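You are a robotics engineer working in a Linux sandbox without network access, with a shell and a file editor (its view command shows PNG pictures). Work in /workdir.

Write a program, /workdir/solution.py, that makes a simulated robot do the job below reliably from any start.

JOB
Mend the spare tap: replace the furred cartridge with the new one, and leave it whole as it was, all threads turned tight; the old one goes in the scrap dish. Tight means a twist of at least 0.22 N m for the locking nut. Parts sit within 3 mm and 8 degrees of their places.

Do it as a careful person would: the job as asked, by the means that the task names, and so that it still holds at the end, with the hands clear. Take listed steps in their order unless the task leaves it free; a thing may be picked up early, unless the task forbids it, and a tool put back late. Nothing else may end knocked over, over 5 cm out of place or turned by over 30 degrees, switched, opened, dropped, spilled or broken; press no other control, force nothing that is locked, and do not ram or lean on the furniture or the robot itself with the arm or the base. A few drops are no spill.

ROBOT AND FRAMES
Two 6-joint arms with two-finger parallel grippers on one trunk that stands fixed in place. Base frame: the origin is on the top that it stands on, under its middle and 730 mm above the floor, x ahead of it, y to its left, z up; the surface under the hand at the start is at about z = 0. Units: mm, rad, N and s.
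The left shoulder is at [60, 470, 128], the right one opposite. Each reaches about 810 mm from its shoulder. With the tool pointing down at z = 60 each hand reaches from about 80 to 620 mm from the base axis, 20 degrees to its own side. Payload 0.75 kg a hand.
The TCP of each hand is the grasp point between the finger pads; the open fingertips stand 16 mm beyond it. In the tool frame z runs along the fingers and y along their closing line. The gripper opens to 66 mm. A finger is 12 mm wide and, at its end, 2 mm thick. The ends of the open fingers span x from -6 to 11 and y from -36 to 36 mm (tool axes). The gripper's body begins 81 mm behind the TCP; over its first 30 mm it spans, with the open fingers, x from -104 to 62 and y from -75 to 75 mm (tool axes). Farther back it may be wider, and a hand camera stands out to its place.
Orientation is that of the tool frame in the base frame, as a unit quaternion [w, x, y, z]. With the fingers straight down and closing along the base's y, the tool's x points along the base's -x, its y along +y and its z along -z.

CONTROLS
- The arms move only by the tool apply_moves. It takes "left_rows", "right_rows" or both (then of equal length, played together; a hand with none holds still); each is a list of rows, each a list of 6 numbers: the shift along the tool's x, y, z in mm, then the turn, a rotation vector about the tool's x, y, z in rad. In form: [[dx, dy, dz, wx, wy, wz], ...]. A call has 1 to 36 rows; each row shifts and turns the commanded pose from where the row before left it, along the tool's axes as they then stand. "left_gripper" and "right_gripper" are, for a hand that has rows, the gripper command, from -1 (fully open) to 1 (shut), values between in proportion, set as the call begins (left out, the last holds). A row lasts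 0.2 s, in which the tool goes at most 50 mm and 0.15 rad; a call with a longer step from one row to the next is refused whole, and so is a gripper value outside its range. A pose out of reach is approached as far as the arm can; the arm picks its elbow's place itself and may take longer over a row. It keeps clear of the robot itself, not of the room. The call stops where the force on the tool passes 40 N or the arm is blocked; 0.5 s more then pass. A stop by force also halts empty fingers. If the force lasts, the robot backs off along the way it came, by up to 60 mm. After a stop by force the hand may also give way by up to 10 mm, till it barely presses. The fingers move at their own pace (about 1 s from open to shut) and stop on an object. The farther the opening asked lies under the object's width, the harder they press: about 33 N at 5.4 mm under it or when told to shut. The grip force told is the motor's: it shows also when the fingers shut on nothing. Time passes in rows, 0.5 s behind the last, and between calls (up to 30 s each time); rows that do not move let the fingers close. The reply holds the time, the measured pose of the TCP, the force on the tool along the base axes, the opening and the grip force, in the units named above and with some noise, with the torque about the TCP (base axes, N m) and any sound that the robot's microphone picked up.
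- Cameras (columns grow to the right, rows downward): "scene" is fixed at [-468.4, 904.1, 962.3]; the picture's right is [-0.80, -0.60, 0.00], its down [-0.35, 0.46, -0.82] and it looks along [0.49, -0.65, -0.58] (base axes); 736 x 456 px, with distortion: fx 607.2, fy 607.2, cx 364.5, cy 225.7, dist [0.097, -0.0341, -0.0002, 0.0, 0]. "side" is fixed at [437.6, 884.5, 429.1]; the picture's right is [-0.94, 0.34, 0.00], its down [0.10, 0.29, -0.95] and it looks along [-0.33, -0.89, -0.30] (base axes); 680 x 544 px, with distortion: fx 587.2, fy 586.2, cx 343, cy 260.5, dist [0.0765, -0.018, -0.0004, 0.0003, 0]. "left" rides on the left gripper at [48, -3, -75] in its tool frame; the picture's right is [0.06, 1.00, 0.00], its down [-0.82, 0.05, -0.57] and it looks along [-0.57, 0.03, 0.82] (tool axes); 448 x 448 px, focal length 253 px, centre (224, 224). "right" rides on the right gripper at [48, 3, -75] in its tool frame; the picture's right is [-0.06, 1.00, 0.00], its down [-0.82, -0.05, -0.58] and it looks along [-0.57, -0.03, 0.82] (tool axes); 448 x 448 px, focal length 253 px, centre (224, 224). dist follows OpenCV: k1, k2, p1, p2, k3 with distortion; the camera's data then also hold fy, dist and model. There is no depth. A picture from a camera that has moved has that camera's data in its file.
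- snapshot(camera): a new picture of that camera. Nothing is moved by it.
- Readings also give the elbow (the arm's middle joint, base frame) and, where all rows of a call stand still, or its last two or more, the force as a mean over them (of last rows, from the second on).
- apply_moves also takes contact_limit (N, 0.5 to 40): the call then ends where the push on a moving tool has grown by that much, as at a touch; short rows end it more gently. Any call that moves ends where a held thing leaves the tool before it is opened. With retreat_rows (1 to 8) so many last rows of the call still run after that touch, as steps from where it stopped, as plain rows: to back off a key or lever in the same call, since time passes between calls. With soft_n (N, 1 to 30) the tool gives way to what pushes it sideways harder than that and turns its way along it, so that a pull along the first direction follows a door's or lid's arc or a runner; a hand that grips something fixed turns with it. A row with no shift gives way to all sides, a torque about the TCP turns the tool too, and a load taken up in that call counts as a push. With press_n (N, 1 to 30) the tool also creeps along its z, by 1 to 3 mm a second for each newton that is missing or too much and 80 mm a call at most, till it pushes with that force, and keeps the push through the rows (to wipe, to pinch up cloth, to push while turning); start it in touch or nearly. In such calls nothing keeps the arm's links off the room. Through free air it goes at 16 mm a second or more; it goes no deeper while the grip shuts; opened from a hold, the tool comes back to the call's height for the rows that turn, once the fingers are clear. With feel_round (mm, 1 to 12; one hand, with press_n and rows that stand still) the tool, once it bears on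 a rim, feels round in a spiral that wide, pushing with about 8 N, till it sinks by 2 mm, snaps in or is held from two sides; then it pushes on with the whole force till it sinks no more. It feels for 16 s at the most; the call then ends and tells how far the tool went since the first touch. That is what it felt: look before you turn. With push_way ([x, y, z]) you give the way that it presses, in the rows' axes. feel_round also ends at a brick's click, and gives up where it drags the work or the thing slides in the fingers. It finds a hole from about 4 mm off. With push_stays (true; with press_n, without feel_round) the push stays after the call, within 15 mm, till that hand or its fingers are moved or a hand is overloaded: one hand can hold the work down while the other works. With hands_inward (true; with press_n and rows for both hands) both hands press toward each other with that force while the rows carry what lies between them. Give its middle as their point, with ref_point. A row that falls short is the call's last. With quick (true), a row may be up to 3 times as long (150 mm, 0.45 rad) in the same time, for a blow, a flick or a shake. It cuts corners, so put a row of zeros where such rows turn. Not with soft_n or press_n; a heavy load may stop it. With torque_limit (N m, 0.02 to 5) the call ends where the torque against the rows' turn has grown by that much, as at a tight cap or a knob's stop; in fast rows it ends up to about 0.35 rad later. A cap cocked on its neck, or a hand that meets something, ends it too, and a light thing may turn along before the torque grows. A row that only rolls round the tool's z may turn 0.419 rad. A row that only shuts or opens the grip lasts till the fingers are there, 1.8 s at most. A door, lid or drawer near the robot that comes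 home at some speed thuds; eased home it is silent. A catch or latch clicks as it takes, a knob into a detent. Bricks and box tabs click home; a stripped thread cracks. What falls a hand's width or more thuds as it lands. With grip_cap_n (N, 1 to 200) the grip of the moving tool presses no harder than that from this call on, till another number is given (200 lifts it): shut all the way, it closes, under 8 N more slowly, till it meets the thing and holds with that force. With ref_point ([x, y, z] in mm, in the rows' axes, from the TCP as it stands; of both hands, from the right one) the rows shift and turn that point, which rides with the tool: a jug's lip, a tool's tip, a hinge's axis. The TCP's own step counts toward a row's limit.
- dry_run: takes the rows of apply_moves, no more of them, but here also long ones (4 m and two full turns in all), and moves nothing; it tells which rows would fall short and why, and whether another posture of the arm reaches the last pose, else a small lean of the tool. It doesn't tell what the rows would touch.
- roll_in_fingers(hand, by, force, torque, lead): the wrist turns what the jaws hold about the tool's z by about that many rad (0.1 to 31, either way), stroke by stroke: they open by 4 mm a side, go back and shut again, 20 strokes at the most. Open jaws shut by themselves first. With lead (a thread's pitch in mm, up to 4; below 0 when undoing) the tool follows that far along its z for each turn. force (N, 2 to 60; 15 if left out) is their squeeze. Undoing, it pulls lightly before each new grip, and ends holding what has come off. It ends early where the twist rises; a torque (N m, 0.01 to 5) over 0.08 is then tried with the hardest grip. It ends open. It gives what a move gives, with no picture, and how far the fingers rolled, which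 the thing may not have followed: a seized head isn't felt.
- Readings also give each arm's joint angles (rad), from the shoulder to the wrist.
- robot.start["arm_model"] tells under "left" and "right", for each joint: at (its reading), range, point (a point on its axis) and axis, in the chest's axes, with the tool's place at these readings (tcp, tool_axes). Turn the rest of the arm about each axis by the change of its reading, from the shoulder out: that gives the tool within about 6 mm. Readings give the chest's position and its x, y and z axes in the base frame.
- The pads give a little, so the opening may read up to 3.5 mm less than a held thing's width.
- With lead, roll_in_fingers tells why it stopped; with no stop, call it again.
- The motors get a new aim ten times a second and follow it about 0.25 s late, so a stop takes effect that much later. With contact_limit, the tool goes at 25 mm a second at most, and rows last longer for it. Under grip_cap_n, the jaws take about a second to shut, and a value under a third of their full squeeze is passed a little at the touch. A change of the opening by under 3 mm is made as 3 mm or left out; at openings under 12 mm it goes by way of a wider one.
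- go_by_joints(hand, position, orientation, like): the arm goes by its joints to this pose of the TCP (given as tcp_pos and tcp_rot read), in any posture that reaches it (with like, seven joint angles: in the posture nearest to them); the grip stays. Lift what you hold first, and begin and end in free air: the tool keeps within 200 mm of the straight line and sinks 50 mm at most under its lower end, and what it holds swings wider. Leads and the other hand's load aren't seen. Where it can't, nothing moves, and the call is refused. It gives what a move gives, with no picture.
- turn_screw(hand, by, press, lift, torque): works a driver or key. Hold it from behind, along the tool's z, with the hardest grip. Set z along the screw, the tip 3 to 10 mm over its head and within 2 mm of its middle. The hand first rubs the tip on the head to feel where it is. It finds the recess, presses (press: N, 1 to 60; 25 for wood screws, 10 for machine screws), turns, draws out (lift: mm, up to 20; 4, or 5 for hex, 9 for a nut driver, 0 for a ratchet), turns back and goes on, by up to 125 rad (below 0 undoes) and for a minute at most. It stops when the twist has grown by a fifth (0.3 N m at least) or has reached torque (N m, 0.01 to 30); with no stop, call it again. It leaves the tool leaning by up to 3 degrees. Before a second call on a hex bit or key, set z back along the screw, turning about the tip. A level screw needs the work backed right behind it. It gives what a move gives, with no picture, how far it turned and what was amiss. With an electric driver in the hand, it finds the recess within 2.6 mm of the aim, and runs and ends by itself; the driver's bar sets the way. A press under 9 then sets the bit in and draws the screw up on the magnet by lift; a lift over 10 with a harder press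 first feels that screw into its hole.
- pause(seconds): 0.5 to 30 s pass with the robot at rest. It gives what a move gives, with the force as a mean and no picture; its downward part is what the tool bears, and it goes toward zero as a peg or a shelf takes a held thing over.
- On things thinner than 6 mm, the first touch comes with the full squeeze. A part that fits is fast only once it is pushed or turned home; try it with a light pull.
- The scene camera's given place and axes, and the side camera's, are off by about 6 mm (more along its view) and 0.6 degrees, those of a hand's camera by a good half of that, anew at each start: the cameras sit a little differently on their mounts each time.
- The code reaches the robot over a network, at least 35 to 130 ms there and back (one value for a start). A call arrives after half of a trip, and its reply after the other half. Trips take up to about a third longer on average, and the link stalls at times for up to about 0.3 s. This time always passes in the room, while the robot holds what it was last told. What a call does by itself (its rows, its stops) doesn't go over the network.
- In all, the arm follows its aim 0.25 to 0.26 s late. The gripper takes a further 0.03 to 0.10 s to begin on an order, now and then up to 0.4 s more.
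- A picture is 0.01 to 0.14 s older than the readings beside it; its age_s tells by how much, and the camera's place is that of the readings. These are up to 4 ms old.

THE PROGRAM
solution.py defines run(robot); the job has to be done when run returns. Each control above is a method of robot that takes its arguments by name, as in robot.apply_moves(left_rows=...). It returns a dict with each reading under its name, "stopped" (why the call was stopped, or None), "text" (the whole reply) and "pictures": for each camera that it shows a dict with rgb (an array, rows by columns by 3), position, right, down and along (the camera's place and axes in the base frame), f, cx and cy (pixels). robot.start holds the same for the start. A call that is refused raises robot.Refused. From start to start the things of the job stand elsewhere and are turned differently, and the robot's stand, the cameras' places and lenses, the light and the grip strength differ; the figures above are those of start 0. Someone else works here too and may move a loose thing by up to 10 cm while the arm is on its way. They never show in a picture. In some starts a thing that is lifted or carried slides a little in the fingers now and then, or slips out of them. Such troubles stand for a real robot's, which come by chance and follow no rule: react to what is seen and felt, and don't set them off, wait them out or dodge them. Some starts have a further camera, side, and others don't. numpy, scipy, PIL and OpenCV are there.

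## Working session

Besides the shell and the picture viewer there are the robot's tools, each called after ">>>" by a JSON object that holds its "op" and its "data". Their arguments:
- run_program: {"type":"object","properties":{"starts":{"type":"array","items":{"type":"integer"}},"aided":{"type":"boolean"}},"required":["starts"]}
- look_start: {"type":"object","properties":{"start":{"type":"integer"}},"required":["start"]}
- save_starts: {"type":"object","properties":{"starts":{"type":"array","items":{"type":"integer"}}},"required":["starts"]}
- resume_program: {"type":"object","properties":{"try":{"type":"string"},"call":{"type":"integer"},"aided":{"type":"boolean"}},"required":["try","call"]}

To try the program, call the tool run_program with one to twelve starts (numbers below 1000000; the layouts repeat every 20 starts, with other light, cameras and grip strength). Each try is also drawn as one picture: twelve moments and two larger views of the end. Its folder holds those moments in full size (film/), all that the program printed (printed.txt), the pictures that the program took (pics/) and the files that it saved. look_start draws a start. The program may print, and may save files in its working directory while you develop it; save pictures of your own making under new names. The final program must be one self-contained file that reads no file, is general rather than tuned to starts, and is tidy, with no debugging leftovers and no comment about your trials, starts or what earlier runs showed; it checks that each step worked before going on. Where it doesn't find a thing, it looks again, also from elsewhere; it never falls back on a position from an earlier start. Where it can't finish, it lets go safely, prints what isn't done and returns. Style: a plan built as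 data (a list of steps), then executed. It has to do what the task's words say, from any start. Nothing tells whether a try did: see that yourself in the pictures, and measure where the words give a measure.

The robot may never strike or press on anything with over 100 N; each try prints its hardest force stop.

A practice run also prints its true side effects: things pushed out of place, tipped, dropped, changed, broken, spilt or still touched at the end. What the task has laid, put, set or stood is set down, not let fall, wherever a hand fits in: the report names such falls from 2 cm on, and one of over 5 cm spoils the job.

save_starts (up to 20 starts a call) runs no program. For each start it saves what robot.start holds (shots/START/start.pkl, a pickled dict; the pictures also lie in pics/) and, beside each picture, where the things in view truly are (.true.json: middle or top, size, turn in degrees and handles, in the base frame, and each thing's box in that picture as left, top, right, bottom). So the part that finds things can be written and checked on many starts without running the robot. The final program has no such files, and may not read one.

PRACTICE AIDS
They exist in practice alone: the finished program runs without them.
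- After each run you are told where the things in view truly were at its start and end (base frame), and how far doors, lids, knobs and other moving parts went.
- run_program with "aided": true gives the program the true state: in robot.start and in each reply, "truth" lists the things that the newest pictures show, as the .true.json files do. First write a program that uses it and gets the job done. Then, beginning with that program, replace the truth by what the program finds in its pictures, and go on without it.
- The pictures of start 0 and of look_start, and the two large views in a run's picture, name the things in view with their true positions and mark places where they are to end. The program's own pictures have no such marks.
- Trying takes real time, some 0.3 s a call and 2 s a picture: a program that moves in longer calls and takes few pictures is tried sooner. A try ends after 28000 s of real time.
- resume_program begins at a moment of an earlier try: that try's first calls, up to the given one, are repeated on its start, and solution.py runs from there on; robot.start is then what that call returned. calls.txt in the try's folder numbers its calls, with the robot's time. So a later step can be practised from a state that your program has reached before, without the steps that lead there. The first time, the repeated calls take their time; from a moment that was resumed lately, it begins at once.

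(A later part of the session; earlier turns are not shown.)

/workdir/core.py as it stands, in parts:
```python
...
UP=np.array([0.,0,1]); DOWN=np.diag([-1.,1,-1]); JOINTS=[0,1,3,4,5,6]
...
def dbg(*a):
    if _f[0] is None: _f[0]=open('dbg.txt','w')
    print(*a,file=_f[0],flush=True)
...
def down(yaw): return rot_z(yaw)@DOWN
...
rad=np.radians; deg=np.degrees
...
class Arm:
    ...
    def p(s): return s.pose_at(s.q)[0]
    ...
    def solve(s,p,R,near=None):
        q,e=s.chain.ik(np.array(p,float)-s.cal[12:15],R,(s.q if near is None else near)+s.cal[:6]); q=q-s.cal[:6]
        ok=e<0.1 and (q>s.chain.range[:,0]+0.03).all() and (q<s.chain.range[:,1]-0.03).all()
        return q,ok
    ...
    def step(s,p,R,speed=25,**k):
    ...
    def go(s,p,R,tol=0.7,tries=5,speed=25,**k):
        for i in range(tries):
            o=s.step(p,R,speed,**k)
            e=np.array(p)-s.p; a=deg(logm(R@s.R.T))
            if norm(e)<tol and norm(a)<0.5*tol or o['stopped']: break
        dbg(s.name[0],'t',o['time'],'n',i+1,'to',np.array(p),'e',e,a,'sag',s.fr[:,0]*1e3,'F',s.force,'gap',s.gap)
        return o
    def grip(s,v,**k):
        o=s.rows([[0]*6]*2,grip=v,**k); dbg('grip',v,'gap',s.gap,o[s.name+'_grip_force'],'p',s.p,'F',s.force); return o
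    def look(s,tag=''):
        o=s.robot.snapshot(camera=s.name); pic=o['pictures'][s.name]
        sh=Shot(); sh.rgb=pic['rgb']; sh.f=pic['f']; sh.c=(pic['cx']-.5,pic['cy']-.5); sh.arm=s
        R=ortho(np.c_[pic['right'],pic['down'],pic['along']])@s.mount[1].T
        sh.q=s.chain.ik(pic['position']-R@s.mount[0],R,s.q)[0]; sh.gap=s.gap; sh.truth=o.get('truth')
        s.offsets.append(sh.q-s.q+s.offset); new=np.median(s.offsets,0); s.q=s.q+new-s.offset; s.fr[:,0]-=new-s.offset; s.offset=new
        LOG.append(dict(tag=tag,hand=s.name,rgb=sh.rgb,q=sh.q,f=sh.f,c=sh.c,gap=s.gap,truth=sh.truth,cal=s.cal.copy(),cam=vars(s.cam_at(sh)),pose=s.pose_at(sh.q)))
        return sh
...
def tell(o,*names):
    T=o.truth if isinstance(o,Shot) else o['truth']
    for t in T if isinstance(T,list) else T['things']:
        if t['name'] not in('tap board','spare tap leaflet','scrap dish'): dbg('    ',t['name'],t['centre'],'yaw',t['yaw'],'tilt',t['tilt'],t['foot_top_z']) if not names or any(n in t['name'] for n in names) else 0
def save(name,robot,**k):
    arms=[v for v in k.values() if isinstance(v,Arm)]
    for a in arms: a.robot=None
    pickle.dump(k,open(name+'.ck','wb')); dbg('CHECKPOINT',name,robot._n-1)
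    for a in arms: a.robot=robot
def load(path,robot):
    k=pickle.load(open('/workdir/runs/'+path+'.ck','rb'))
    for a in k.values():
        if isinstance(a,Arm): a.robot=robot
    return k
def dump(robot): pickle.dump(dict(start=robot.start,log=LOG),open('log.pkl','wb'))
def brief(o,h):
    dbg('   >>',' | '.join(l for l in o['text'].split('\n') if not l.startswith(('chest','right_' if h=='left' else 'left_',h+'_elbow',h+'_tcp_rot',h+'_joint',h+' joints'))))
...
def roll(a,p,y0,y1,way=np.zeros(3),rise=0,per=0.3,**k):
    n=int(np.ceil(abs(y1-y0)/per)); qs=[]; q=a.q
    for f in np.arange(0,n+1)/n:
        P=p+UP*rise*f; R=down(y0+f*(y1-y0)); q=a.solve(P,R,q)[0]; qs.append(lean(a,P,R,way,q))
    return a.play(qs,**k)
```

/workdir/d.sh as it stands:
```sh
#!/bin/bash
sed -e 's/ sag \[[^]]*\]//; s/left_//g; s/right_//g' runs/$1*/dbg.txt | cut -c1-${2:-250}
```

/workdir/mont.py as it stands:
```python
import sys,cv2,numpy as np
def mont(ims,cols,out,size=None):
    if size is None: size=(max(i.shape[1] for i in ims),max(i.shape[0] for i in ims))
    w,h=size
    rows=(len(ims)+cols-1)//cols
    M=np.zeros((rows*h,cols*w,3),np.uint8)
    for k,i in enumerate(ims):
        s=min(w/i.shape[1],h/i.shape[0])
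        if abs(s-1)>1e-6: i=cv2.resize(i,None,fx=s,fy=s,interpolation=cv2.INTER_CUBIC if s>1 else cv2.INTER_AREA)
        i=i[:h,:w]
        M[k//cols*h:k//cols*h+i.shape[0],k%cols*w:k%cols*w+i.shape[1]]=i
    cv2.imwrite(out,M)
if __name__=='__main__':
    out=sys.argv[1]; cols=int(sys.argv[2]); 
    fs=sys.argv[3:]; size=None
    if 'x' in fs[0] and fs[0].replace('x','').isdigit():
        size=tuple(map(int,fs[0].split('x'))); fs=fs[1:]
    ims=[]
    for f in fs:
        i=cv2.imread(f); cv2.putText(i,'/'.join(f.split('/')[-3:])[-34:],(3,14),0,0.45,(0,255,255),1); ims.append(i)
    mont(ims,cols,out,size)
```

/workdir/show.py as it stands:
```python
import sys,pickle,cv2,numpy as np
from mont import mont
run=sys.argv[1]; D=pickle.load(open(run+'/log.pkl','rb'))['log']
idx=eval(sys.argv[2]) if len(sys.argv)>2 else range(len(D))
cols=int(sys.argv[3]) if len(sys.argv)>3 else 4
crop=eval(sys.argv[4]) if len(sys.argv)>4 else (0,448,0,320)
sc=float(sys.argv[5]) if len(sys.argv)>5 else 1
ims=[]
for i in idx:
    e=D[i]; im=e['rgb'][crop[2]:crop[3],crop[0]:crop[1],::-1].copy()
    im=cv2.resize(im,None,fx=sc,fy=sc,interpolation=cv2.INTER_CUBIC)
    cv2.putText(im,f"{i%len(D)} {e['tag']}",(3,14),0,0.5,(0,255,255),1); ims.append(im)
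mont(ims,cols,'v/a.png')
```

```bash
cd /workdir; ./d.sh 010 200 | tail -50; cat runs/010_start0/calls.txt | tail -40; python3 show.py runs/010_start0 'range(4,16)' 4 '(0,448,0,448)' 1
```

```text
   >> time: 171.0 | tcp_pos: [149.6, 42.4, 152.6] | ft_force: [-0.1, 5.7, -5.3] | moment: [-0.25, 0.0, -0.02] | finger_gap: 43.9 | grip_force: 32.6
   >> time: 172.2 | tcp_pos: [149.6, 41.8, 158.9] | ft_force: [-0.5, -0.1, -5.6] | mean force: [-0.8, 2.31, -6.95] | moment: [0.05, -0.11, -0.01] | finger_gap: 43.9 | grip_force: 32.0
[144.8  44.1 158.5] 84.9755022170195 rise 0.9531378340962533 6.291065310016052
     locking nut [145.0, 44.0, 148.0] yaw 111.0 tilt 1 [134.0, 162.0]
free?
l t 174.2 n 1 to [145.  45. 165.] e [ 0.4 -0.1  2.9] [-0.5 -0.1  0.2] F [-0.7  4.3 -6.2] gap 43.9
     locking nut [145.0, 45.0, 152.0] yaw 111.0 tilt 1 [138.0, 166.0]
     furred cartridge [144.0, 45.0, 142.0] yaw -90.0 tilt 0 [111.0, 173.0]
l t 177.3 n 1 to [145.  45. 205.] e [-0.1  1.3  1.6] [-0.2 -0.1 -0.1] F [-0.1  4.4 -6.7] gap 43.9
     locking nut [145.0, 44.0, 193.0] yaw 111.0 tilt 1 [179.0, 207.0]
     furred cartridge [144.0, 45.0, 142.0] yaw -90.0 tilt 0 [111.0, 173.0]
l t 181.4 n 1 to [145.  45. 205.] e [ 0.8 -1.2 -0.6] [-0.1 -0.   0. ] F [-2.2  5.2 -7.2] gap 43.9
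l t 186.2 n 2 to [265. 155. 205.] e [ 0.8 -0.5 -0.4] [ 0.  -0.1  0.2] F [ 3.9 -7.3  2.1] gap 43.9
l t 189.2 n 1 to [265. 155.  55.] e [ 0.8 -0.1 -1.3] [-0.1 -0.2  0. ] F [ 0.4 -2.1 -0.2] gap 43.9
l t 191.4 n 1 to [265. 155.  38.] e [ 0.  -0.1 -0.8] [ 0.1 -0.1 -0.1] F [ 0.7 -2.6  2. ] gap 43.9
grip -1 gap 65.9 0.2 p [265.2 155.1  38.8] F [ 0.7 -2.5  0.8]
l t 194.8 n 1 to [265. 155. 100.] e [-0.5 -0.1  0.7] [0.1 0.1 0.2] F [ 3.6 -4.8 -0.5] gap 65.9
     locking nut [266.0, 155.0, 29.0] yaw 26.0 tilt 0 [15.0, 43.0]
l t 197.6 n 1 to [265. 155. 200.] e [-0.1  0.4 -0.7] [ 0.3  0.2 -0. ] F [ 1.1 -1.5  0.8] gap 65.9
l t 202.0 n 2 to [145.  45. 190.] e [ 0.4 -0.   0.2] [ 0.2  0.  -0. ] F [ 0.6 -5.1  1.6] gap 65.9
     new cartridge [201.0, -84.0, 46.0] yaw -8.0 tilt 0 [15.0, 77.0]
     locking nut [266.0, 155.0, 29.0] yaw 26.0 tilt 0 [15.0, 43.0]
     dome cover [165.0, 275.0, 36.0] yaw -90.0 tilt 0 [15.0, 57.0]
     tap lever [267.0, 279.0, 27.0] yaw -90.0 tilt 0 [15.0, 39.0]
     furred cartridge [144.0, 45.0, 142.0] yaw -90.0 tilt 0 [111.0, 173.0]
     tap body [145.0, 71.0, 73.0] yaw -90.0 tilt 0 [15.0, 131.0]
l t 204.4 n 1 to [105.  45. 150.] e [-0.3  0.2 -1. ] [-0.  -0.1  0.1] F [ 0.4  3.4 -2.5] gap 65.9
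l t 211.4 n 4 to [145.  45. 152.] e [ 0.5  0.5 -0.1] [ 0.1 -0.   0.1] F [ 0.6 -4.6  1.6] gap 65.9
CHECKPOINT cart 56
grip 1 gap 28.6 33.3 p [145.1  44.9 152.2] F [ 0.9 -4.9  1.9]
   >> time: 213.2 | tcp_pos: [149.9, 42.5, 152.6] | ft_force: [0.9, -4.9, 1.9] | mean force: [0.41, -0.99, 0.81] | moment: [0.24, 0.15, -0.03] | finger_gap: 28.6 | grip_force: 33.3
l t 214.8 n 1 to [145.  45. 156.] e [ 0.1  0.7 -0.2] [0.  0.1 0.1] F [ 0.6 -7.6  4.9] gap 28.6
   >> time: 214.8 | tcp_pos: [149.7, 41.9, 156.6] | ft_force: [0.6, -7.6, 4.9] | moment: [0.41, -0.02, 0.02] | finger_gap: 28.6 | grip_force: 32.8
     furred cartridge [144.0, 44.0, 146.0] yaw -90.0 tilt 0 [115.0, 177.0]
l t 216.8 n 1 to [145.  45. 165.] e [-0.1  0.5  2.9] [-0.1 -0.1 -0.1] F [-0.1  0.4 -2.3] gap 28.6
   >> time: 216.8 | tcp_pos: [149.9, 42.1, 162.4] | ft_force: [-0.1, 0.4, -2.3] | moment: [-0.09, -0.14, -0.01] | finger_gap: 28.6 | grip_force: 33.1
     furred cartridge [144.0, 44.0, 152.0] yaw -90.0 tilt 0 [121.0, 183.0]
l t 220.7 n 1 to [145.  45. 200.] e [0.6 0.4 0.6] [-0.  -0.1  0.1] F [ 0.2 -4.4 -0.9] gap 28.6
   >> time: 220.7 | tcp_pos: [149.3, 42.4, 199.8] | ft_force: [0.2, -4.4, -0.9] | moment: [-0.05, -0.12, 0.02] | finger_gap: 28.6 | grip_force: 32.9
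     furred cartridge [143.0, 44.0, 189.0] yaw -90.0 tilt 0 [158.0, 220.0]
l t 223.4 n 1 to [255.  65. 200.] e [ 0.9  0.  -0.8] [ 0.  -0.1  0.1] F [-2.2  3.3 -3.2] gap 28.6
l t 226.3 n 1 to [255.  65.  65.] e [ 0.8 -0.2  0.5] [-0.2 -0.1 -0.3] F [ 0.5 -3.2  0.3] gap 28.6
l t 227.9 n 1 to [255.  65.  56.] e [ 0.3 -0.1  0. ] [ 0.   0.  -0.2] F [-0.1 -1.9 -1.1] gap 28.6
grip -1 gap 65.6 0.1 p [254.7  65.1  56. ] F [ 1.7 -3.4 -0.6]
l t 231.8 n 1 to [255.  65. 110.] e [ 0.2 -1.   1. ] [-0.2 -0.1  0. ] F [ 1.2 -4.8  0.5] gap 65.6
     furred cartridge [254.0, 65.0, 46.0] yaw -90.0 tilt 0 [15.0, 77.0]
l t 234.6 n 1 to [255.  65. 200.] e [-1.2  1.   1.1] [ 0.1  0.1 -0.1] F [-1.2  2.9 -2.7] gap 65.6
l t 237.2 n 1 to [145.  45. 170.] e [-0.9 -0.5 -1.6] [ 0.2 -0.1 -0.2] F [ 0.  -2.7  0. ] gap 65.6
l t 239.4 n 1 to [165.  45. 150.] e [ 0.5 -0.2 -1.4] [ 0.1 -0.  -0.1] F [ 1.9 -8.7  3.8] gap 65.6
l t 245.5 n 1 to [145.  45. 152.] e [ 0.4  0.8 -0.5] [0.  0.1 0. ] F [ 1.5 -6.1  1.4] gap 65.6
98 184.6 s apply_moves
99 186.2 s apply_moves
100 189.2 s apply_moves
101 189.4 s snapshot
102 191.4 s apply_moves
103 192.6 s apply_moves
104 194.8 s apply_moves
105 195.0 s snapshot
106 197.6 s apply_moves
107 200.6 s apply_moves
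108 202.0 s apply_moves
109 202.2 s snapshot
110 204.4 s apply_moves
111 204.5 s snapshot
112 204.6 s snapshot
113 207.1 s apply_moves
114 208.6 s apply_moves
115 210.0 s apply_moves
116 211.4 s apply_moves
117 211.6 s snapshot
118 213.2 s apply_moves
119 214.8 s apply_moves
120 214.9 s snapshot
121 216.8 s apply_moves
122 216.9 s snapshot
123 220.7 s apply_moves
124 220.8 s snapshot
125 223.4 s apply_moves
126 226.3 s apply_moves
127 227.9 s apply_moves
128 229.6 s apply_moves
129 231.8 s apply_moves
130 231.9 s snapshot
131 234.6 s apply_moves
132 237.2 s apply_moves
133 237.3 s snapshot
134 239.4 s apply_moves
135 239.5 s snapshot
136 245.5 s apply_moves
137 245.6 s snapshot
```

View /workdir/v/a.png

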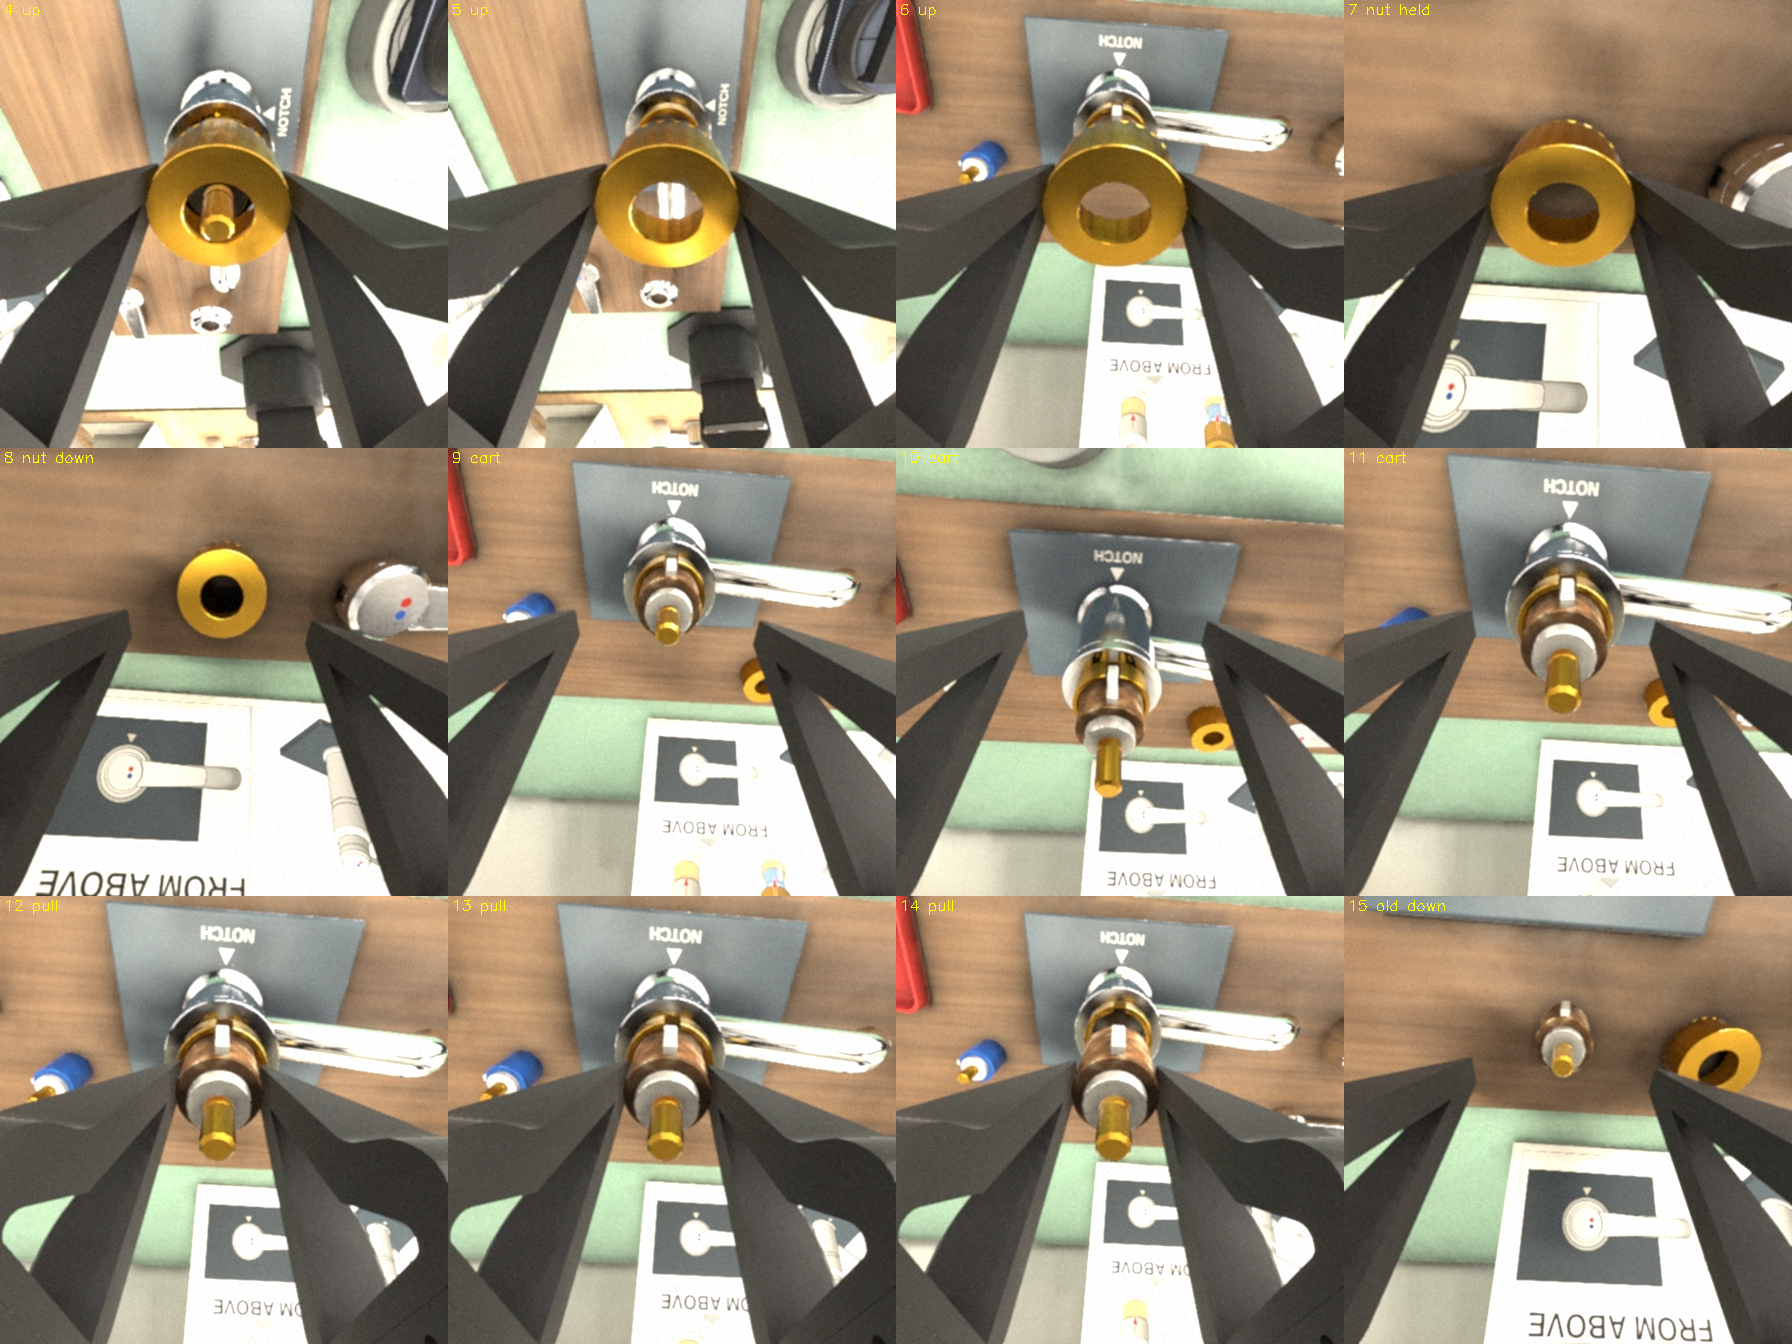

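View /workdir/start0/pics/000_scene.png

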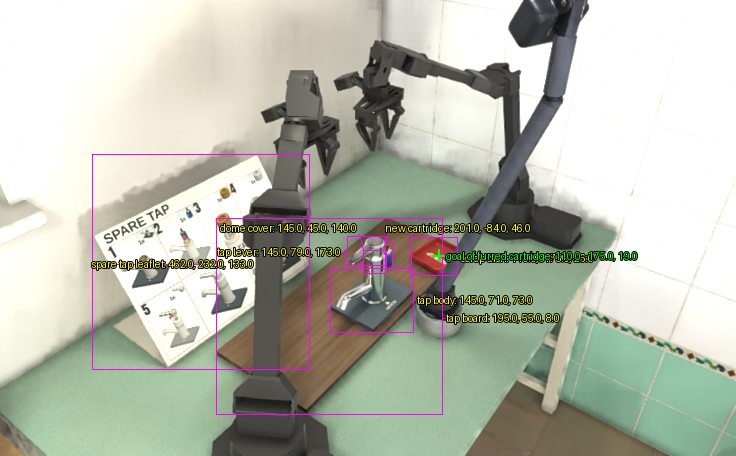

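```bash
cd /workdir; cat > solution.py <<'E'
import sys; sys.path.insert(0,'/workdir')
from core import *
def run(robot):
  try:
    K=load('010_start0/cart',robot); L,R,S,c=K['L'],K['R'],K['S'],K['c']
    o=L.grip(1)
    L.go(c+[0,0,165],down(0),speed=3,tries=1); L.go(c+[0,0,200],down(0),speed=10,tries=1)
    P=c+[130,20,0]
    L.go(P+[0,0,200],DOWN,tol=3); L.go(P+[0,0,65],DOWN,tol=3); L.go(P+[0,0,56],DOWN,speed=5,tries=1)
    o=L.grip(-1)
    L.go(P+[0,0,125],DOWN,tol=3)
    N=np.array([201,-84,0.]); y=rad(82)
    dbg(L.solve(N+[0,0,110],down(y)))
    L.go(N+[10,40,125],down(y),tol=3); tell(L.look('new'),'new')
    L.go(N+[0,0,105],down(y),tol=1); tell(L.look('new'),'new')
    L.go(N+[0,0,56],down(y),speed=10); tell(L.look('new'),'new')
    L.grip(1); tell(L.look('new held'),'new')
    L.go(N+[0,0,100],down(y),tol=3)
    L.go(N+[30,50,140],down(y),tol=3)
    L.go(c+[80,-30,200],down(0),tol=3); tell(L.look('new held'),'new')
    L.go(c+[0,0,200],down(0),tol=2)
    L.go(c+[0,0,178],down(0),speed=10); tell(L.look('new over'),'new')
    save('over',robot,L=L,R=R,S=S,c=c)
    L.learn=False
    for z in (174,170,165,158,152,148):
        o=L.step(c+[0,0,z],down(0),speed=3); brief(o,'left'); dbg(L.p); tell(L.look('in'),'new')
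    L.learn=True
    L.grip(-1); tell(L.look('in'),'new')
    L.go(c+[0,0,205],down(0),tol=2); L.look('in')
    P=c+[121,110,0]
    L.go(P+[0,0,205],DOWN,tol=3); L.go(P+[0,0,75],DOWN,tol=3); L.go(P+[0,0,38],DOWN,speed=10); L.look('nut')
    L.grip(1); tell(L.look('nut held'),'nut')
    L.go(P+[0,0,210],DOWN,tol=3);  L.go(c+[0,0,210],down(rad(85)),tol=1)
    L.go(c+[0,0,185],down(rad(85)),speed=10); tell(L.look('nut over'),'nut')
    save('nutover',robot,L=L,R=R,S=S,c=c)
  finally: dump(robot)
E
```

```text
(no output)
```

>>> {"op": "resume_program", "data": {"try": "010_start0", "call": 117, "aided": true}}

```text
start 0: the program ran to its end; ended at 304 s after 60 calls; force stops 0; side effects: tap nut is still touched; picture: runs/011_start0/film.png
truly, at the start (base frame, mm): new cartridge middle [201.0, -84.0, 46.0], turned -9.0 degrees; dome cover middle [145.0, 45.0, 140.0], turned -90.0 degrees; tap lever middle [145.0, 79.0, 173.0], turned -90.0 degrees; scrap dish top [110.0, -175.0, 19.0], turned -8.0 degrees; tap body middle [145.0, 71.0, 73.0], turned -90.0 degrees; tap board middle [195.0, 55.0, 8.0], turned -90.0 degrees; spare tap leaflet middle [462.0, 232.0, 133.0], turned -92.0 degrees; scrap dish middle [110.0, -175.0, 26.0], turned -8.0 degrees
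truly, at the end (base frame, mm): new cartridge middle [144.0, 45.0, 142.0], turned -93.0 degrees; locking nut middle [145.0, 44.0, 175.0], turned 109.0 degrees; dome cover middle [165.0, 275.0, 36.0], turned -90.0 degrees; tap lever middle [267.0, 279.0, 27.0], turned -90.0 degrees; furred cartridge middle [275.0, 66.0, 46.0], turned -90.0 degrees; scrap dish top [110.0, -175.0, 19.0], turned -8.0 degrees; tap body middle [145.0, 71.0, 73.0], turned -90.0 degrees; tap board middle [195.0, 55.0, 8.0], turned -90.0 degrees; scrap dish middle [110.0, -175.0, 26.0], turned -8.0 degrees; spare tap leaflet middle [462.0, 232.0, 133.0], turned -92.0 degrees
```

```bash
cd /workdir; ./d.sh 011 200; tail -3 runs/011_start0/calls.txt; python3 show.py runs/011_start0 'range(0,16)' 4 '(0,448,0,320)' 1
```

```text
grip 1 gap 28.6 33.1 p [144.9  44.8 151.9] F [-1.   4.5  0. ]
l t 215.3 n 1 to [145.  45. 165.] e [0.2 0.1 2.4] [-0.1 -0.1 -0. ] F [ 2.1 -6.9  1.6] gap 28.6
l t 217.8 n 1 to [145.  45. 200.] e [0.  1.3 1.1] [-0.2 -0.1 -0.2] F [-0.7 -4.4  1.2] gap 28.6
l t 220.6 n 1 to [275.  65. 200.] e [ 1.2 -0.  -1.7] [ 0.1 -0.1 -0.1] F [-0.5  1.  -1.5] gap 28.6
l t 223.4 n 1 to [275.  65.  65.] e [ 1.1 -0.1 -0.3] [-0.  -0.2 -0. ] F [ 0.2 -3.8 -0.8] gap 28.6
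l t 225.1 n 1 to [275.  65.  56.] e [-0.6 -1.   0.6] [-0.1 -0.1 -0.2] F [-2.5  3.7 -2.3] gap 28.6
grip -1 gap 65.6 0.0 p [276.1  65.1  55.3] F [ 4.1 -8.2  1.5]
l t 228.7 n 1 to [275.  65. 125.] e [1.  0.  2.1] [ 0.  -0.   0.1] F [ 0.1 -2.2 -0.9] gap 65.6
(array([ 1.3,  1. ,  0.4, -0.1,  1.8,  2.8]), np.True_)
l t 233.1 n 1 to [211. -44. 125.] e [-1.4  1.  -0.5] [ 0.3 -0.   0. ] F [-3.5 12.7 -5.4] gap 65.6
     new cartridge [201.0, -84.0, 46.0] yaw -8.0 tilt 0 [15.0, 77.0]
l t 235.3 n 1 to [201. -84. 105.] e [ 0.8  0.5 -0.1] [-0.2  0.1  0. ] F [-2.8 11.  -3.2] gap 65.6
     new cartridge [201.0, -84.0, 46.0] yaw -8.0 tilt 0 [15.0, 77.0]
l t 243.8 n 5 to [201. -84.  56.] e [ 0.1 -0.5  0.1] [-0.  -0.1 -0.1] F [-0.4 -1.4 -0.9] gap 65.6
     new cartridge [201.0, -84.0, 46.0] yaw -8.0 tilt 0 [15.0, 77.0]
grip 1 gap 28.6 33.6 p [201.  -83.1  55.5] F [-4.3 16.1 -0.7]
     new cartridge [201.0, -84.0, 46.0] yaw -9.0 tilt 0 [15.0, 77.0]
l t 247.7 n 1 to [201. -84. 100.] e [-0.9  0.2 -2.4] [ 0.2  0.1 -0.1] F [-1.3  4.7 -1.9] gap 28.6
l t 251.3 n 2 to [231. -34. 140.] e [-0.2  0.1  1.2] [-0.1 -0.1  0.1] F [ 1.3 -4.8 -1.7] gap 28.6
l t 255.4 n 1 to [225.  15. 200.] e [ 0.5 -0.3 -2.4] [ 0.4  0.  -0. ] F [  4.2 -12.8   5.2] gap 28.4
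     new cartridge [224.0, 15.0, 193.0] yaw -97.0 tilt 1 [162.0, 224.0]
l t 260.8 n 3 to [145.  45. 200.] e [0.5 0.4 1. ] [-0.1 -0.1  0.2] F [-0.2  5.7 -4. ] gap 28.4
l t 262.7 n 1 to [145.  45. 178.] e [ 0.2 -0.3 -0.5] [-0.1  0.   0.2] F [-1.9  3.5 -3.1] gap 28.4
     new cartridge [144.0, 45.0, 169.0] yaw -97.0 tilt 0 [138.0, 200.0]
CHECKPOINT over 30
   >> time: 264.5 | tcp_pos: [150.0, 41.3, 174.4] | ft_force: [0.6, -6.4, 2.0] | moment: [0.2, -0.08, -0.02] | finger_gap: 28.4 | grip_force: 33.3
[145.   43.7 174. ]
     new cartridge [144.0, 44.0, 165.0] yaw -97.0 tilt 0 [134.0, 196.0]
   >> time: 266.2 | tcp_pos: [150.1, 41.9, 170.0] | ft_force: [1.2, -3.1, -0.6] | moment: [-0.27, 0.07, -0.05] | finger_gap: 28.4 | grip_force: 33.0
[145.3  44.2 169.7]
     new cartridge [144.0, 44.0, 160.0] yaw -97.0 tilt 0 [129.0, 191.0]
   >> time: 267.9 | tcp_pos: [149.7, 42.8, 165.7] | ft_force: [0.3, -3.7, 1.5] | moment: [0.3, -0.07, 0.02] | finger_gap: 28.4 | grip_force: 33.1
[144.7  45.1 165.5]
     new cartridge [144.0, 45.0, 156.0] yaw -97.0 tilt 0 [125.0, 187.0]
   >> time: 269.9 | tcp_pos: [150.3, 42.5, 160.3] | ft_force: [2.0, -7.5, 2.8] | moment: [0.3, 0.13, 0.01] | finger_gap: 28.4 | grip_force: 32.8
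[145.4  44.8 160. ]
     new cartridge [144.0, 45.0, 151.0] yaw -97.0 tilt 0 [119.0, 182.0]
   >> time: 271.8 | tcp_pos: [149.6, 42.2, 157.8] | ft_force: [1.0, -7.5, 5.7] | moment: [0.29, -0.01, 0.18] | finger_gap: 28.4 | grip_force: 32.6
[144.8  44.7 157.5]
     new cartridge [144.0, 45.0, 148.0] yaw -97.0 tilt 1 [117.0, 179.0]
   >> time: 273.9 | tcp_pos: [149.6, 42.5, 157.6] | ft_force: [-0.3, -2.1, 9.6] | moment: [0.25, 0.18, 0.3] | finger_gap: 28.4 | grip_force: 33.6
[144.9  44.7 157.3]
     new cartridge [144.0, 45.0, 148.0] yaw -96.0 tilt 1 [116.0, 179.0]
grip -1 gap 66.0 0.0 p [145.1  45.  157. ] F [ 0.2 -0.5  4.2]
     new cartridge [144.0, 45.0, 142.0] yaw -93.0 tilt 0 [111.0, 173.0]
l t 277.6 n 1 to [145.  45. 205.] e [-0.8  0.1  0.8] [-0.   0.   0.2] F [-0.7  3.6 -4.4] gap 66.0
l t 280.8 n 1 to [266. 155. 205.] e [ 0.2  0.3 -2.8] [ 0.3  0.3 -0.2] F [ 1.   0.1 -0.5] gap 66.0
l t 283.6 n 1 to [266. 155.  75.] e [-0.4 -1.7  0.3] [-0.2 -0.1 -0.1] F [ 3.  -2.4 -2. ] gap 66.0
l t 287.6 n 2 to [266. 155.  38.] e [0.3 0.6 0.1] [0.  0.1 0. ] F [ 3.8 -6.1  1.1] gap 66.0
grip 1 gap 43.8 32.4 p [266.1 154.3  37.9] F [-1.7 -0.1 -0.7]
     locking nut [266.0, 154.0, 29.0] yaw 25.0 tilt 0 [15.0, 43.0]
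l t 293.9 n 2 to [266. 155. 210.] e [1.2 0.6 0.3] [ 0. -0.  0.] F [-3.1  5.  -6.1] gap 43.8
l t 299.7 n 2 to [145.  45. 210.] e [-0.4  0.2 -0.7] [0.2 0.2 0. ] F [-0.7 -2.  -1.2] gap 43.8
l t 303.4 n 2 to [145.  45. 185.] e [-0.3 -0.1  0.3] [-0.1 -0.   0.1] F [-2.8 11.4 -7.7] gap 43.8
     locking nut [145.0, 44.0, 175.0] yaw 109.0 tilt 1 [161.0, 189.0]
CHECKPOINT nutover 60
175 301.9 s apply_moves
176 303.4 s apply_moves
177 303.5 s snapshot
```

View /workdir/v/a.png

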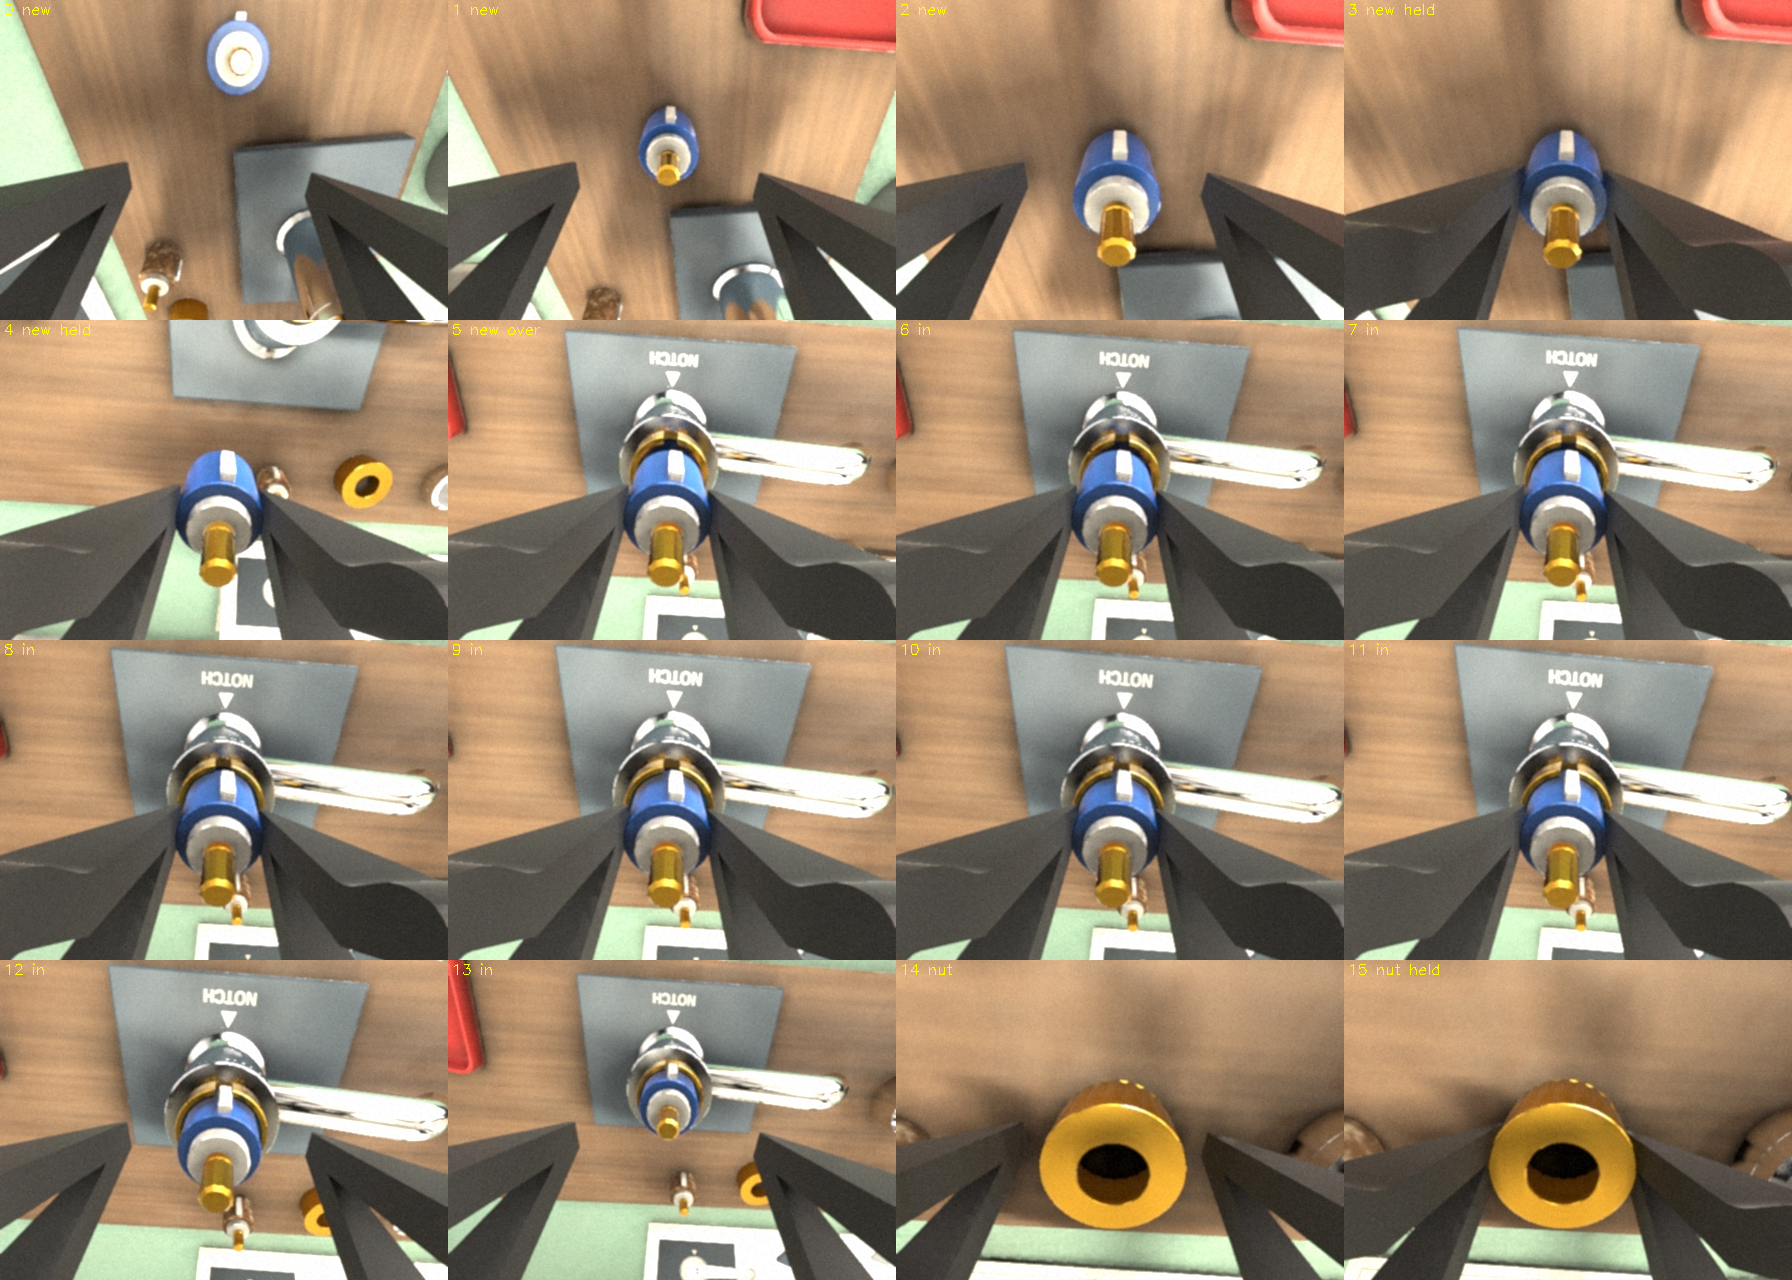

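```bash
cd /workdir; cat > solution.py <<'E'
import sys; sys.path.insert(0,'/workdir')
from core import *
def run(robot):
  try:
    K=load('011_start0/nutover',robot); L,R,S,c=K['L'],K['R'],K['S'],K['c']
    a,b=rad(-235),rad(85)
    L.go(c+[0,0,170],down(b),speed=4,tries=2); tell(L.look('in'),'nut')
    L.learn=False
    for z in (160,154,151,148):
        o=L.step(c+[0,0,z],down(b),speed=3); brief(o,'left'); dbg(L.p); tell(L.look('in'),'nut')
    z=L.p[2]
    for i in range(2):
        o=roll(L,c+[0,0,z-1],b,a,0*UP,-1.4); brief(o,'left'); dbg(L.p,deg(L.yaw)); tell(L.look('turn'),'nut','body')
        z-=1.35; L.grip(-1); tell(L.look('open'),'nut'); roll(L,c+[0,0,z],a,b); L.step(c+[0,0,z],down(b)); L.grip(1)
    save('two',robot,L=L,R=R,S=S,c=c,z=z)
    y=b
    for i in range(16):
        o=roll(L,c+[0,0,z],y,y-rad(20),per=0.12); y-=rad(20); brief(o,'left'); dbg(L.p,deg(L.yaw),deg(y)); tell(L.look('turn'),'nut','body')
        if L.yaw-y>rad(8) and L.yaw-y<3: break
  finally: dump(robot)
E
```

```text
(no output)
```

>>> {"op": "resume_program", "data": {"try": "011_start0", "call": 177, "aided": true}}

```text
start 0: the program ran to its end; ended at 367 s after 57 calls; force stops 0; side effects: tap nut is still touched; picture: runs/012_start0/film.png
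truly, at the start (base frame, mm): new cartridge middle [201.0, -84.0, 46.0], turned -9.0 degrees; dome cover middle [145.0, 45.0, 140.0], turned -90.0 degrees; tap lever middle [145.0, 79.0, 173.0], turned -90.0 degrees; scrap dish top [110.0, -175.0, 19.0], turned -8.0 degrees; tap body middle [145.0, 71.0, 73.0], turned -90.0 degrees; tap board middle [195.0, 55.0, 8.0], turned -90.0 degrees; spare tap leaflet middle [462.0, 232.0, 133.0], turned -92.0 degrees; scrap dish middle [110.0, -175.0, 26.0], turned -8.0 degrees
truly, at the end (base frame, mm): new cartridge middle [144.0, 45.0, 142.0], turned -91.0 degrees; locking nut middle [145.0, 45.0, 137.0], turned -128.0 degrees; dome cover middle [165.0, 275.0, 36.0], turned -90.0 degrees; tap lever middle [267.0, 279.0, 27.0], turned -90.0 degrees; furred cartridge middle [275.0, 66.0, 46.0], turned -90.0 degrees; scrap dish top [110.0, -175.0, 19.0], turned -8.0 degrees; tap body middle [145.0, 71.0, 73.0], turned -90.0 degrees; tap board middle [195.0, 55.0, 8.0], turned -90.0 degrees; scrap dish middle [110.0, -175.0, 26.0], turned -8.0 degrees; spare tap leaflet middle [462.0, 232.0, 133.0], turned -92.0 degrees
```

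```bash
cd /workdir; ./d.sh 012 200
```

```text
l t 306.8 n 2 to [145.  45. 170.] e [-0.5  0.5 -0.3] [ 0.1 -0.   0.2] F [ 1.3 -5.8  1.4] gap 43.8
     locking nut [146.0, 44.0, 160.0] yaw 109.0 tilt 1 [146.0, 174.0]
   >> time: 309.0 | tcp_pos: [149.9, 43.0, 160.4] | ft_force: [-0.2, 1.7, -3.8] | moment: [-0.26, 0.06, 0.01] | finger_gap: 43.8 | grip_force: 32.4
[145.2  45.3 160.2]
     locking nut [145.0, 45.0, 150.0] yaw 110.0 tilt 0 [136.0, 164.0]
   >> time: 310.9 | tcp_pos: [149.3, 43.9, 154.6] | ft_force: [-0.9, 3.2, -3.3] | moment: [0.23, -0.07, -0.02] | finger_gap: 43.8 | grip_force: 32.6
[144.5  46.3 154.4]
     locking nut [144.0, 46.0, 144.0] yaw 109.0 tilt 1 [130.0, 158.0]
   >> time: 312.6 | tcp_pos: [149.6, 43.0, 151.6] | ft_force: [-0.6, 2.1, -5.7] | moment: [-0.23, 0.03, -0.06] | finger_gap: 43.8 | grip_force: 32.4
[144.8  45.4 151.3]
     locking nut [145.0, 45.0, 141.0] yaw 109.0 tilt 0 [127.0, 155.0]
   >> time: 314.4 | tcp_pos: [149.8, 42.7, 151.6] | ft_force: [-0.3, 5.4, -2.8] | moment: [-0.33, -0.06, -0.02] | finger_gap: 43.8 | grip_force: 32.3
[145.   45.  151.3]
     locking nut [145.0, 45.0, 141.0] yaw 109.0 tilt 0 [127.0, 155.0]
   >> time: 319.2 | tcp_pos: [149.6, 42.9, 150.7] | ft_force: [-1.4, 1.9, -2.1] | moment: [0.28, 0.01, 0.11] | finger_gap: 43.8 | grip_force: 33.2
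[144.9  45.2 150.4] 125.6445632900371
     locking nut [145.0, 45.0, 140.0] yaw 149.0 tilt 0 [126.0, 154.0]
     tap body [145.0, 71.0, 73.0] yaw -90.0 tilt 0 [15.0, 131.0]
grip -1 gap 65.8 0.1 p [145.3  45.4 150.5] F [-0.1  0.4 -0.7]
     locking nut [145.0, 45.0, 140.0] yaw 149.0 tilt 0 [126.0, 154.0]
grip 1 gap 43.9 32.8 p [144.7  44.1 150.3] F [ 1.5 -6.9  4. ]
   >> time: 333.0 | tcp_pos: [150.1, 41.9, 149.7] | ft_force: [0.0, -3.5, 1.8] | moment: [0.44, 0.03, 0.05] | finger_gap: 43.8 | grip_force: 32.8
[145.4  44.3 149.4] 125.88897318969855
     locking nut [145.0, 45.0, 139.0] yaw -169.0 tilt 0 [125.0, 152.0]
     tap body [145.0, 71.0, 73.0] yaw -90.0 tilt 0 [15.0, 131.0]
grip -1 gap 65.8 0.0 p [145.4  44.1 149.6] F [-0.4  4.5 -2.4]
     locking nut [145.0, 45.0, 139.0] yaw -169.0 tilt 0 [125.0, 152.0]
grip 1 gap 44.3 32.6 p [144.9  45.2 149.5] F [ 1.3 -2.4 -0.1]
CHECKPOINT two 25
   >> time: 344.1 | tcp_pos: [149.7, 42.9, 149.7] | ft_force: [1.0, -3.3, 0.1] | moment: [0.39, 0.24, 0.07] | finger_gap: 44.3 | grip_force: 32.7
[144.9  45.2 149.4] 65.65653440006957 65.0
     locking nut [145.0, 45.0, 139.0] yaw 171.0 tilt 0 [125.0, 152.0]
     tap body [145.0, 71.0, 73.0] yaw -90.0 tilt 0 [15.0, 131.0]
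   >> time: 345.7 | tcp_pos: [149.8, 42.9, 149.6] | ft_force: [1.6, -3.0, 0.8] | moment: [0.44, 0.21, 0.02] | finger_gap: 44.3 | grip_force: 33.5
[145.1  45.3 149.3] 45.31425565451144 45.0
     locking nut [145.0, 45.0, 139.0] yaw 151.0 tilt 0 [125.0, 152.0]
     tap body [145.0, 71.0, 73.0] yaw -90.0 tilt 0 [15.0, 131.0]
   >> time: 347.2 | tcp_pos: [149.8, 42.8, 149.6] | ft_force: [0.2, -4.3, 0.7] | moment: [0.6, 0.16, 0.07] | finger_gap: 44.3 | grip_force: 32.4
[145.1  45.1 149.3] 25.42018628953938 25.0
     locking nut [145.0, 45.0, 138.0] yaw 131.0 tilt 0 [125.0, 152.0]
     tap body [145.0, 71.0, 73.0] yaw -90.0 tilt 0 [15.0, 131.0]
   >> time: 348.7 | tcp_pos: [149.8, 42.8, 149.5] | ft_force: [-0.3, -1.6, 0.0] | moment: [0.5, 0.02, 0.04] | finger_gap: 44.3 | grip_force: 33.1
[145.2  45.2 149.2] 5.465504188707267 5.000000000000001
     locking nut [145.0, 45.0, 138.0] yaw 111.0 tilt 0 [125.0, 152.0]
     tap body [145.0, 71.0, 73.0] yaw -90.0 tilt 0 [15.0, 131.0]
   >> time: 350.3 | tcp_pos: [149.8, 42.7, 149.5] | ft_force: [-0.8, 2.0, -1.1] | moment: [0.4, -0.11, 0.06] | finger_gap: 44.3 | grip_force: 32.6
[145.1  45.1 149.2] -14.52587396244441 -14.999999999999998
     locking nut [145.0, 45.0, 138.0] yaw 91.0 tilt 0 [125.0, 152.0]
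     tap body [145.0, 71.0, 73.0] yaw -90.0 tilt 0 [15.0, 131.0]
   >> time: 351.8 | tcp_pos: [149.8, 42.7, 149.4] | ft_force: [-0.8, -2.9, -0.1] | moment: [0.4, -0.11, 0.05] | finger_gap: 44.3 | grip_force: 32.8
[144.9  45.1 149.1] -34.648841287964665 -35.0
     locking nut [145.0, 45.0, 138.0] yaw 71.0 tilt 0 [124.0, 152.0]
     tap body [145.0, 71.0, 73.0] yaw -90.0 tilt 0 [15.0, 131.0]
   >> time: 353.4 | tcp_pos: [149.7, 42.7, 149.3] | ft_force: [1.1, -3.3, 1.0] | moment: [0.28, -0.03, 0.06] | finger_gap: 44.3 | grip_force: 32.5
[144.8  45.  149.1] -54.49646617881202 -55.0
     locking nut [145.0, 45.0, 138.0] yaw 52.0 tilt 0 [124.0, 152.0]
     tap body [145.0, 71.0, 73.0] yaw -90.0 tilt 0 [15.0, 131.0]
   >> time: 354.9 | tcp_pos: [149.7, 42.7, 149.3] | ft_force: [-1.8, 5.7, -0.7] | moment: [-0.23, -0.08, 0.01] | finger_gap: 44.3 | grip_force: 33.0
[144.9  45.1 149. ] -74.77320447749824 -75.0
     locking nut [145.0, 45.0, 138.0] yaw 31.0 tilt 0 [124.0, 152.0]
     tap body [145.0, 71.0, 73.0] yaw -90.0 tilt 0 [15.0, 131.0]
   >> time: 356.4 | tcp_pos: [149.6, 42.7, 149.2] | ft_force: [0.8, -5.7, 1.5] | moment: [0.35, 0.1, 0.01] | finger_gap: 44.3 | grip_force: 33.1
[144.9  44.9 148.9] -94.81957769500777 -95.0
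     locking nut [145.0, 45.0, 138.0] yaw 11.0 tilt 0 [124.0, 152.0]
     tap body [145.0, 71.0, 73.0] yaw -90.0 tilt 0 [15.0, 131.0]
   >> time: 358.0 | tcp_pos: [149.6, 42.7, 149.1] | ft_force: [0.3, -2.8, 0.0] | moment: [0.3, 0.21, 0.06] | finger_gap: 44.3 | grip_force: 33.0
[144.9  45.  148.8] -114.53381011684725 -115.0
     locking nut [145.0, 45.0, 138.0] yaw -9.0 tilt 0 [124.0, 152.0]
     tap body [145.0, 71.0, 73.0] yaw -90.0 tilt 0 [15.0, 131.0]
   >> time: 359.5 | tcp_pos: [149.5, 42.7, 149.1] | ft_force: [-2.5, 8.2, -2.4] | moment: [-0.19, 0.05, 0.04] | finger_gap: 44.3 | grip_force: 32.7
[144.7  45.  148.8] -134.50914651046264 -135.0
     locking nut [145.0, 45.0, 138.0] yaw -28.0 tilt 0 [124.0, 152.0]
     tap body [145.0, 71.0, 73.0] yaw -90.0 tilt 0 [15.0, 131.0]
   >> time: 361.0 | tcp_pos: [149.5, 42.8, 149.0] | ft_force: [1.2, -4.6, 0.9] | moment: [0.46, 0.34, 0.07] | finger_gap: 44.3 | grip_force: 32.8
[144.7  45.1 148.7] -154.3630697515807 -155.0
     locking nut [145.0, 45.0, 138.0] yaw -48.0 tilt 0 [124.0, 151.0]
     tap body [145.0, 71.0, 73.0] yaw -90.0 tilt 0 [15.0, 131.0]
   >> time: 362.7 | tcp_pos: [149.5, 42.8, 149.0] | ft_force: [-1.2, 2.0, 0.0] | moment: [0.1, -0.07, 0.03] | finger_gap: 44.3 | grip_force: 32.5
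[144.7  45.1 148.7] -174.9812196510717 -175.0
     locking nut [145.0, 45.0, 138.0] yaw -69.0 tilt 0 [124.0, 151.0]
     tap body [145.0, 71.0, 73.0] yaw -90.0 tilt 0 [15.0, 131.0]
   >> time: 364.2 | tcp_pos: [149.5, 42.9, 149.0] | ft_force: [-0.6, -2.4, -0.6] | moment: [0.36, -0.08, 0.06] | finger_gap: 44.3 | grip_force: 32.7
[144.7  45.2 148.7] 165.43932508576546 -195.0
     locking nut [145.0, 45.0, 138.0] yaw -88.0 tilt 0 [124.0, 151.0]
     tap body [145.0, 71.0, 73.0] yaw -90.0 tilt 0 [15.0, 131.0]
   >> time: 365.8 | tcp_pos: [149.5, 42.9, 148.9] | ft_force: [0.1, -3.5, -0.1] | moment: [0.36, -0.14, 0.05] | finger_gap: 44.3 | grip_force: 32.7
[144.7  45.3 148.5] 145.36021978888965 -215.0
     locking nut [145.0, 45.0, 137.0] yaw -108.0 tilt 0 [124.0, 151.0]
     tap body [145.0, 71.0, 73.0] yaw -90.0 tilt 0 [15.0, 131.0]
   >> time: 367.3 | tcp_pos: [149.5, 43.0, 148.8] | ft_force: [-0.1, -1.8, 0.2] | moment: [0.16, 0.01, 0.07] | finger_gap: 44.3 | grip_force: 32.6
[144.7  45.4 148.4] 125.37445849899102 -235.0
     locking nut [145.0, 45.0, 137.0] yaw -128.0 tilt 0 [124.0, 151.0]
     tap body [145.0, 71.0, 73.0] yaw -90.0 tilt 0 [15.0, 131.0]
```

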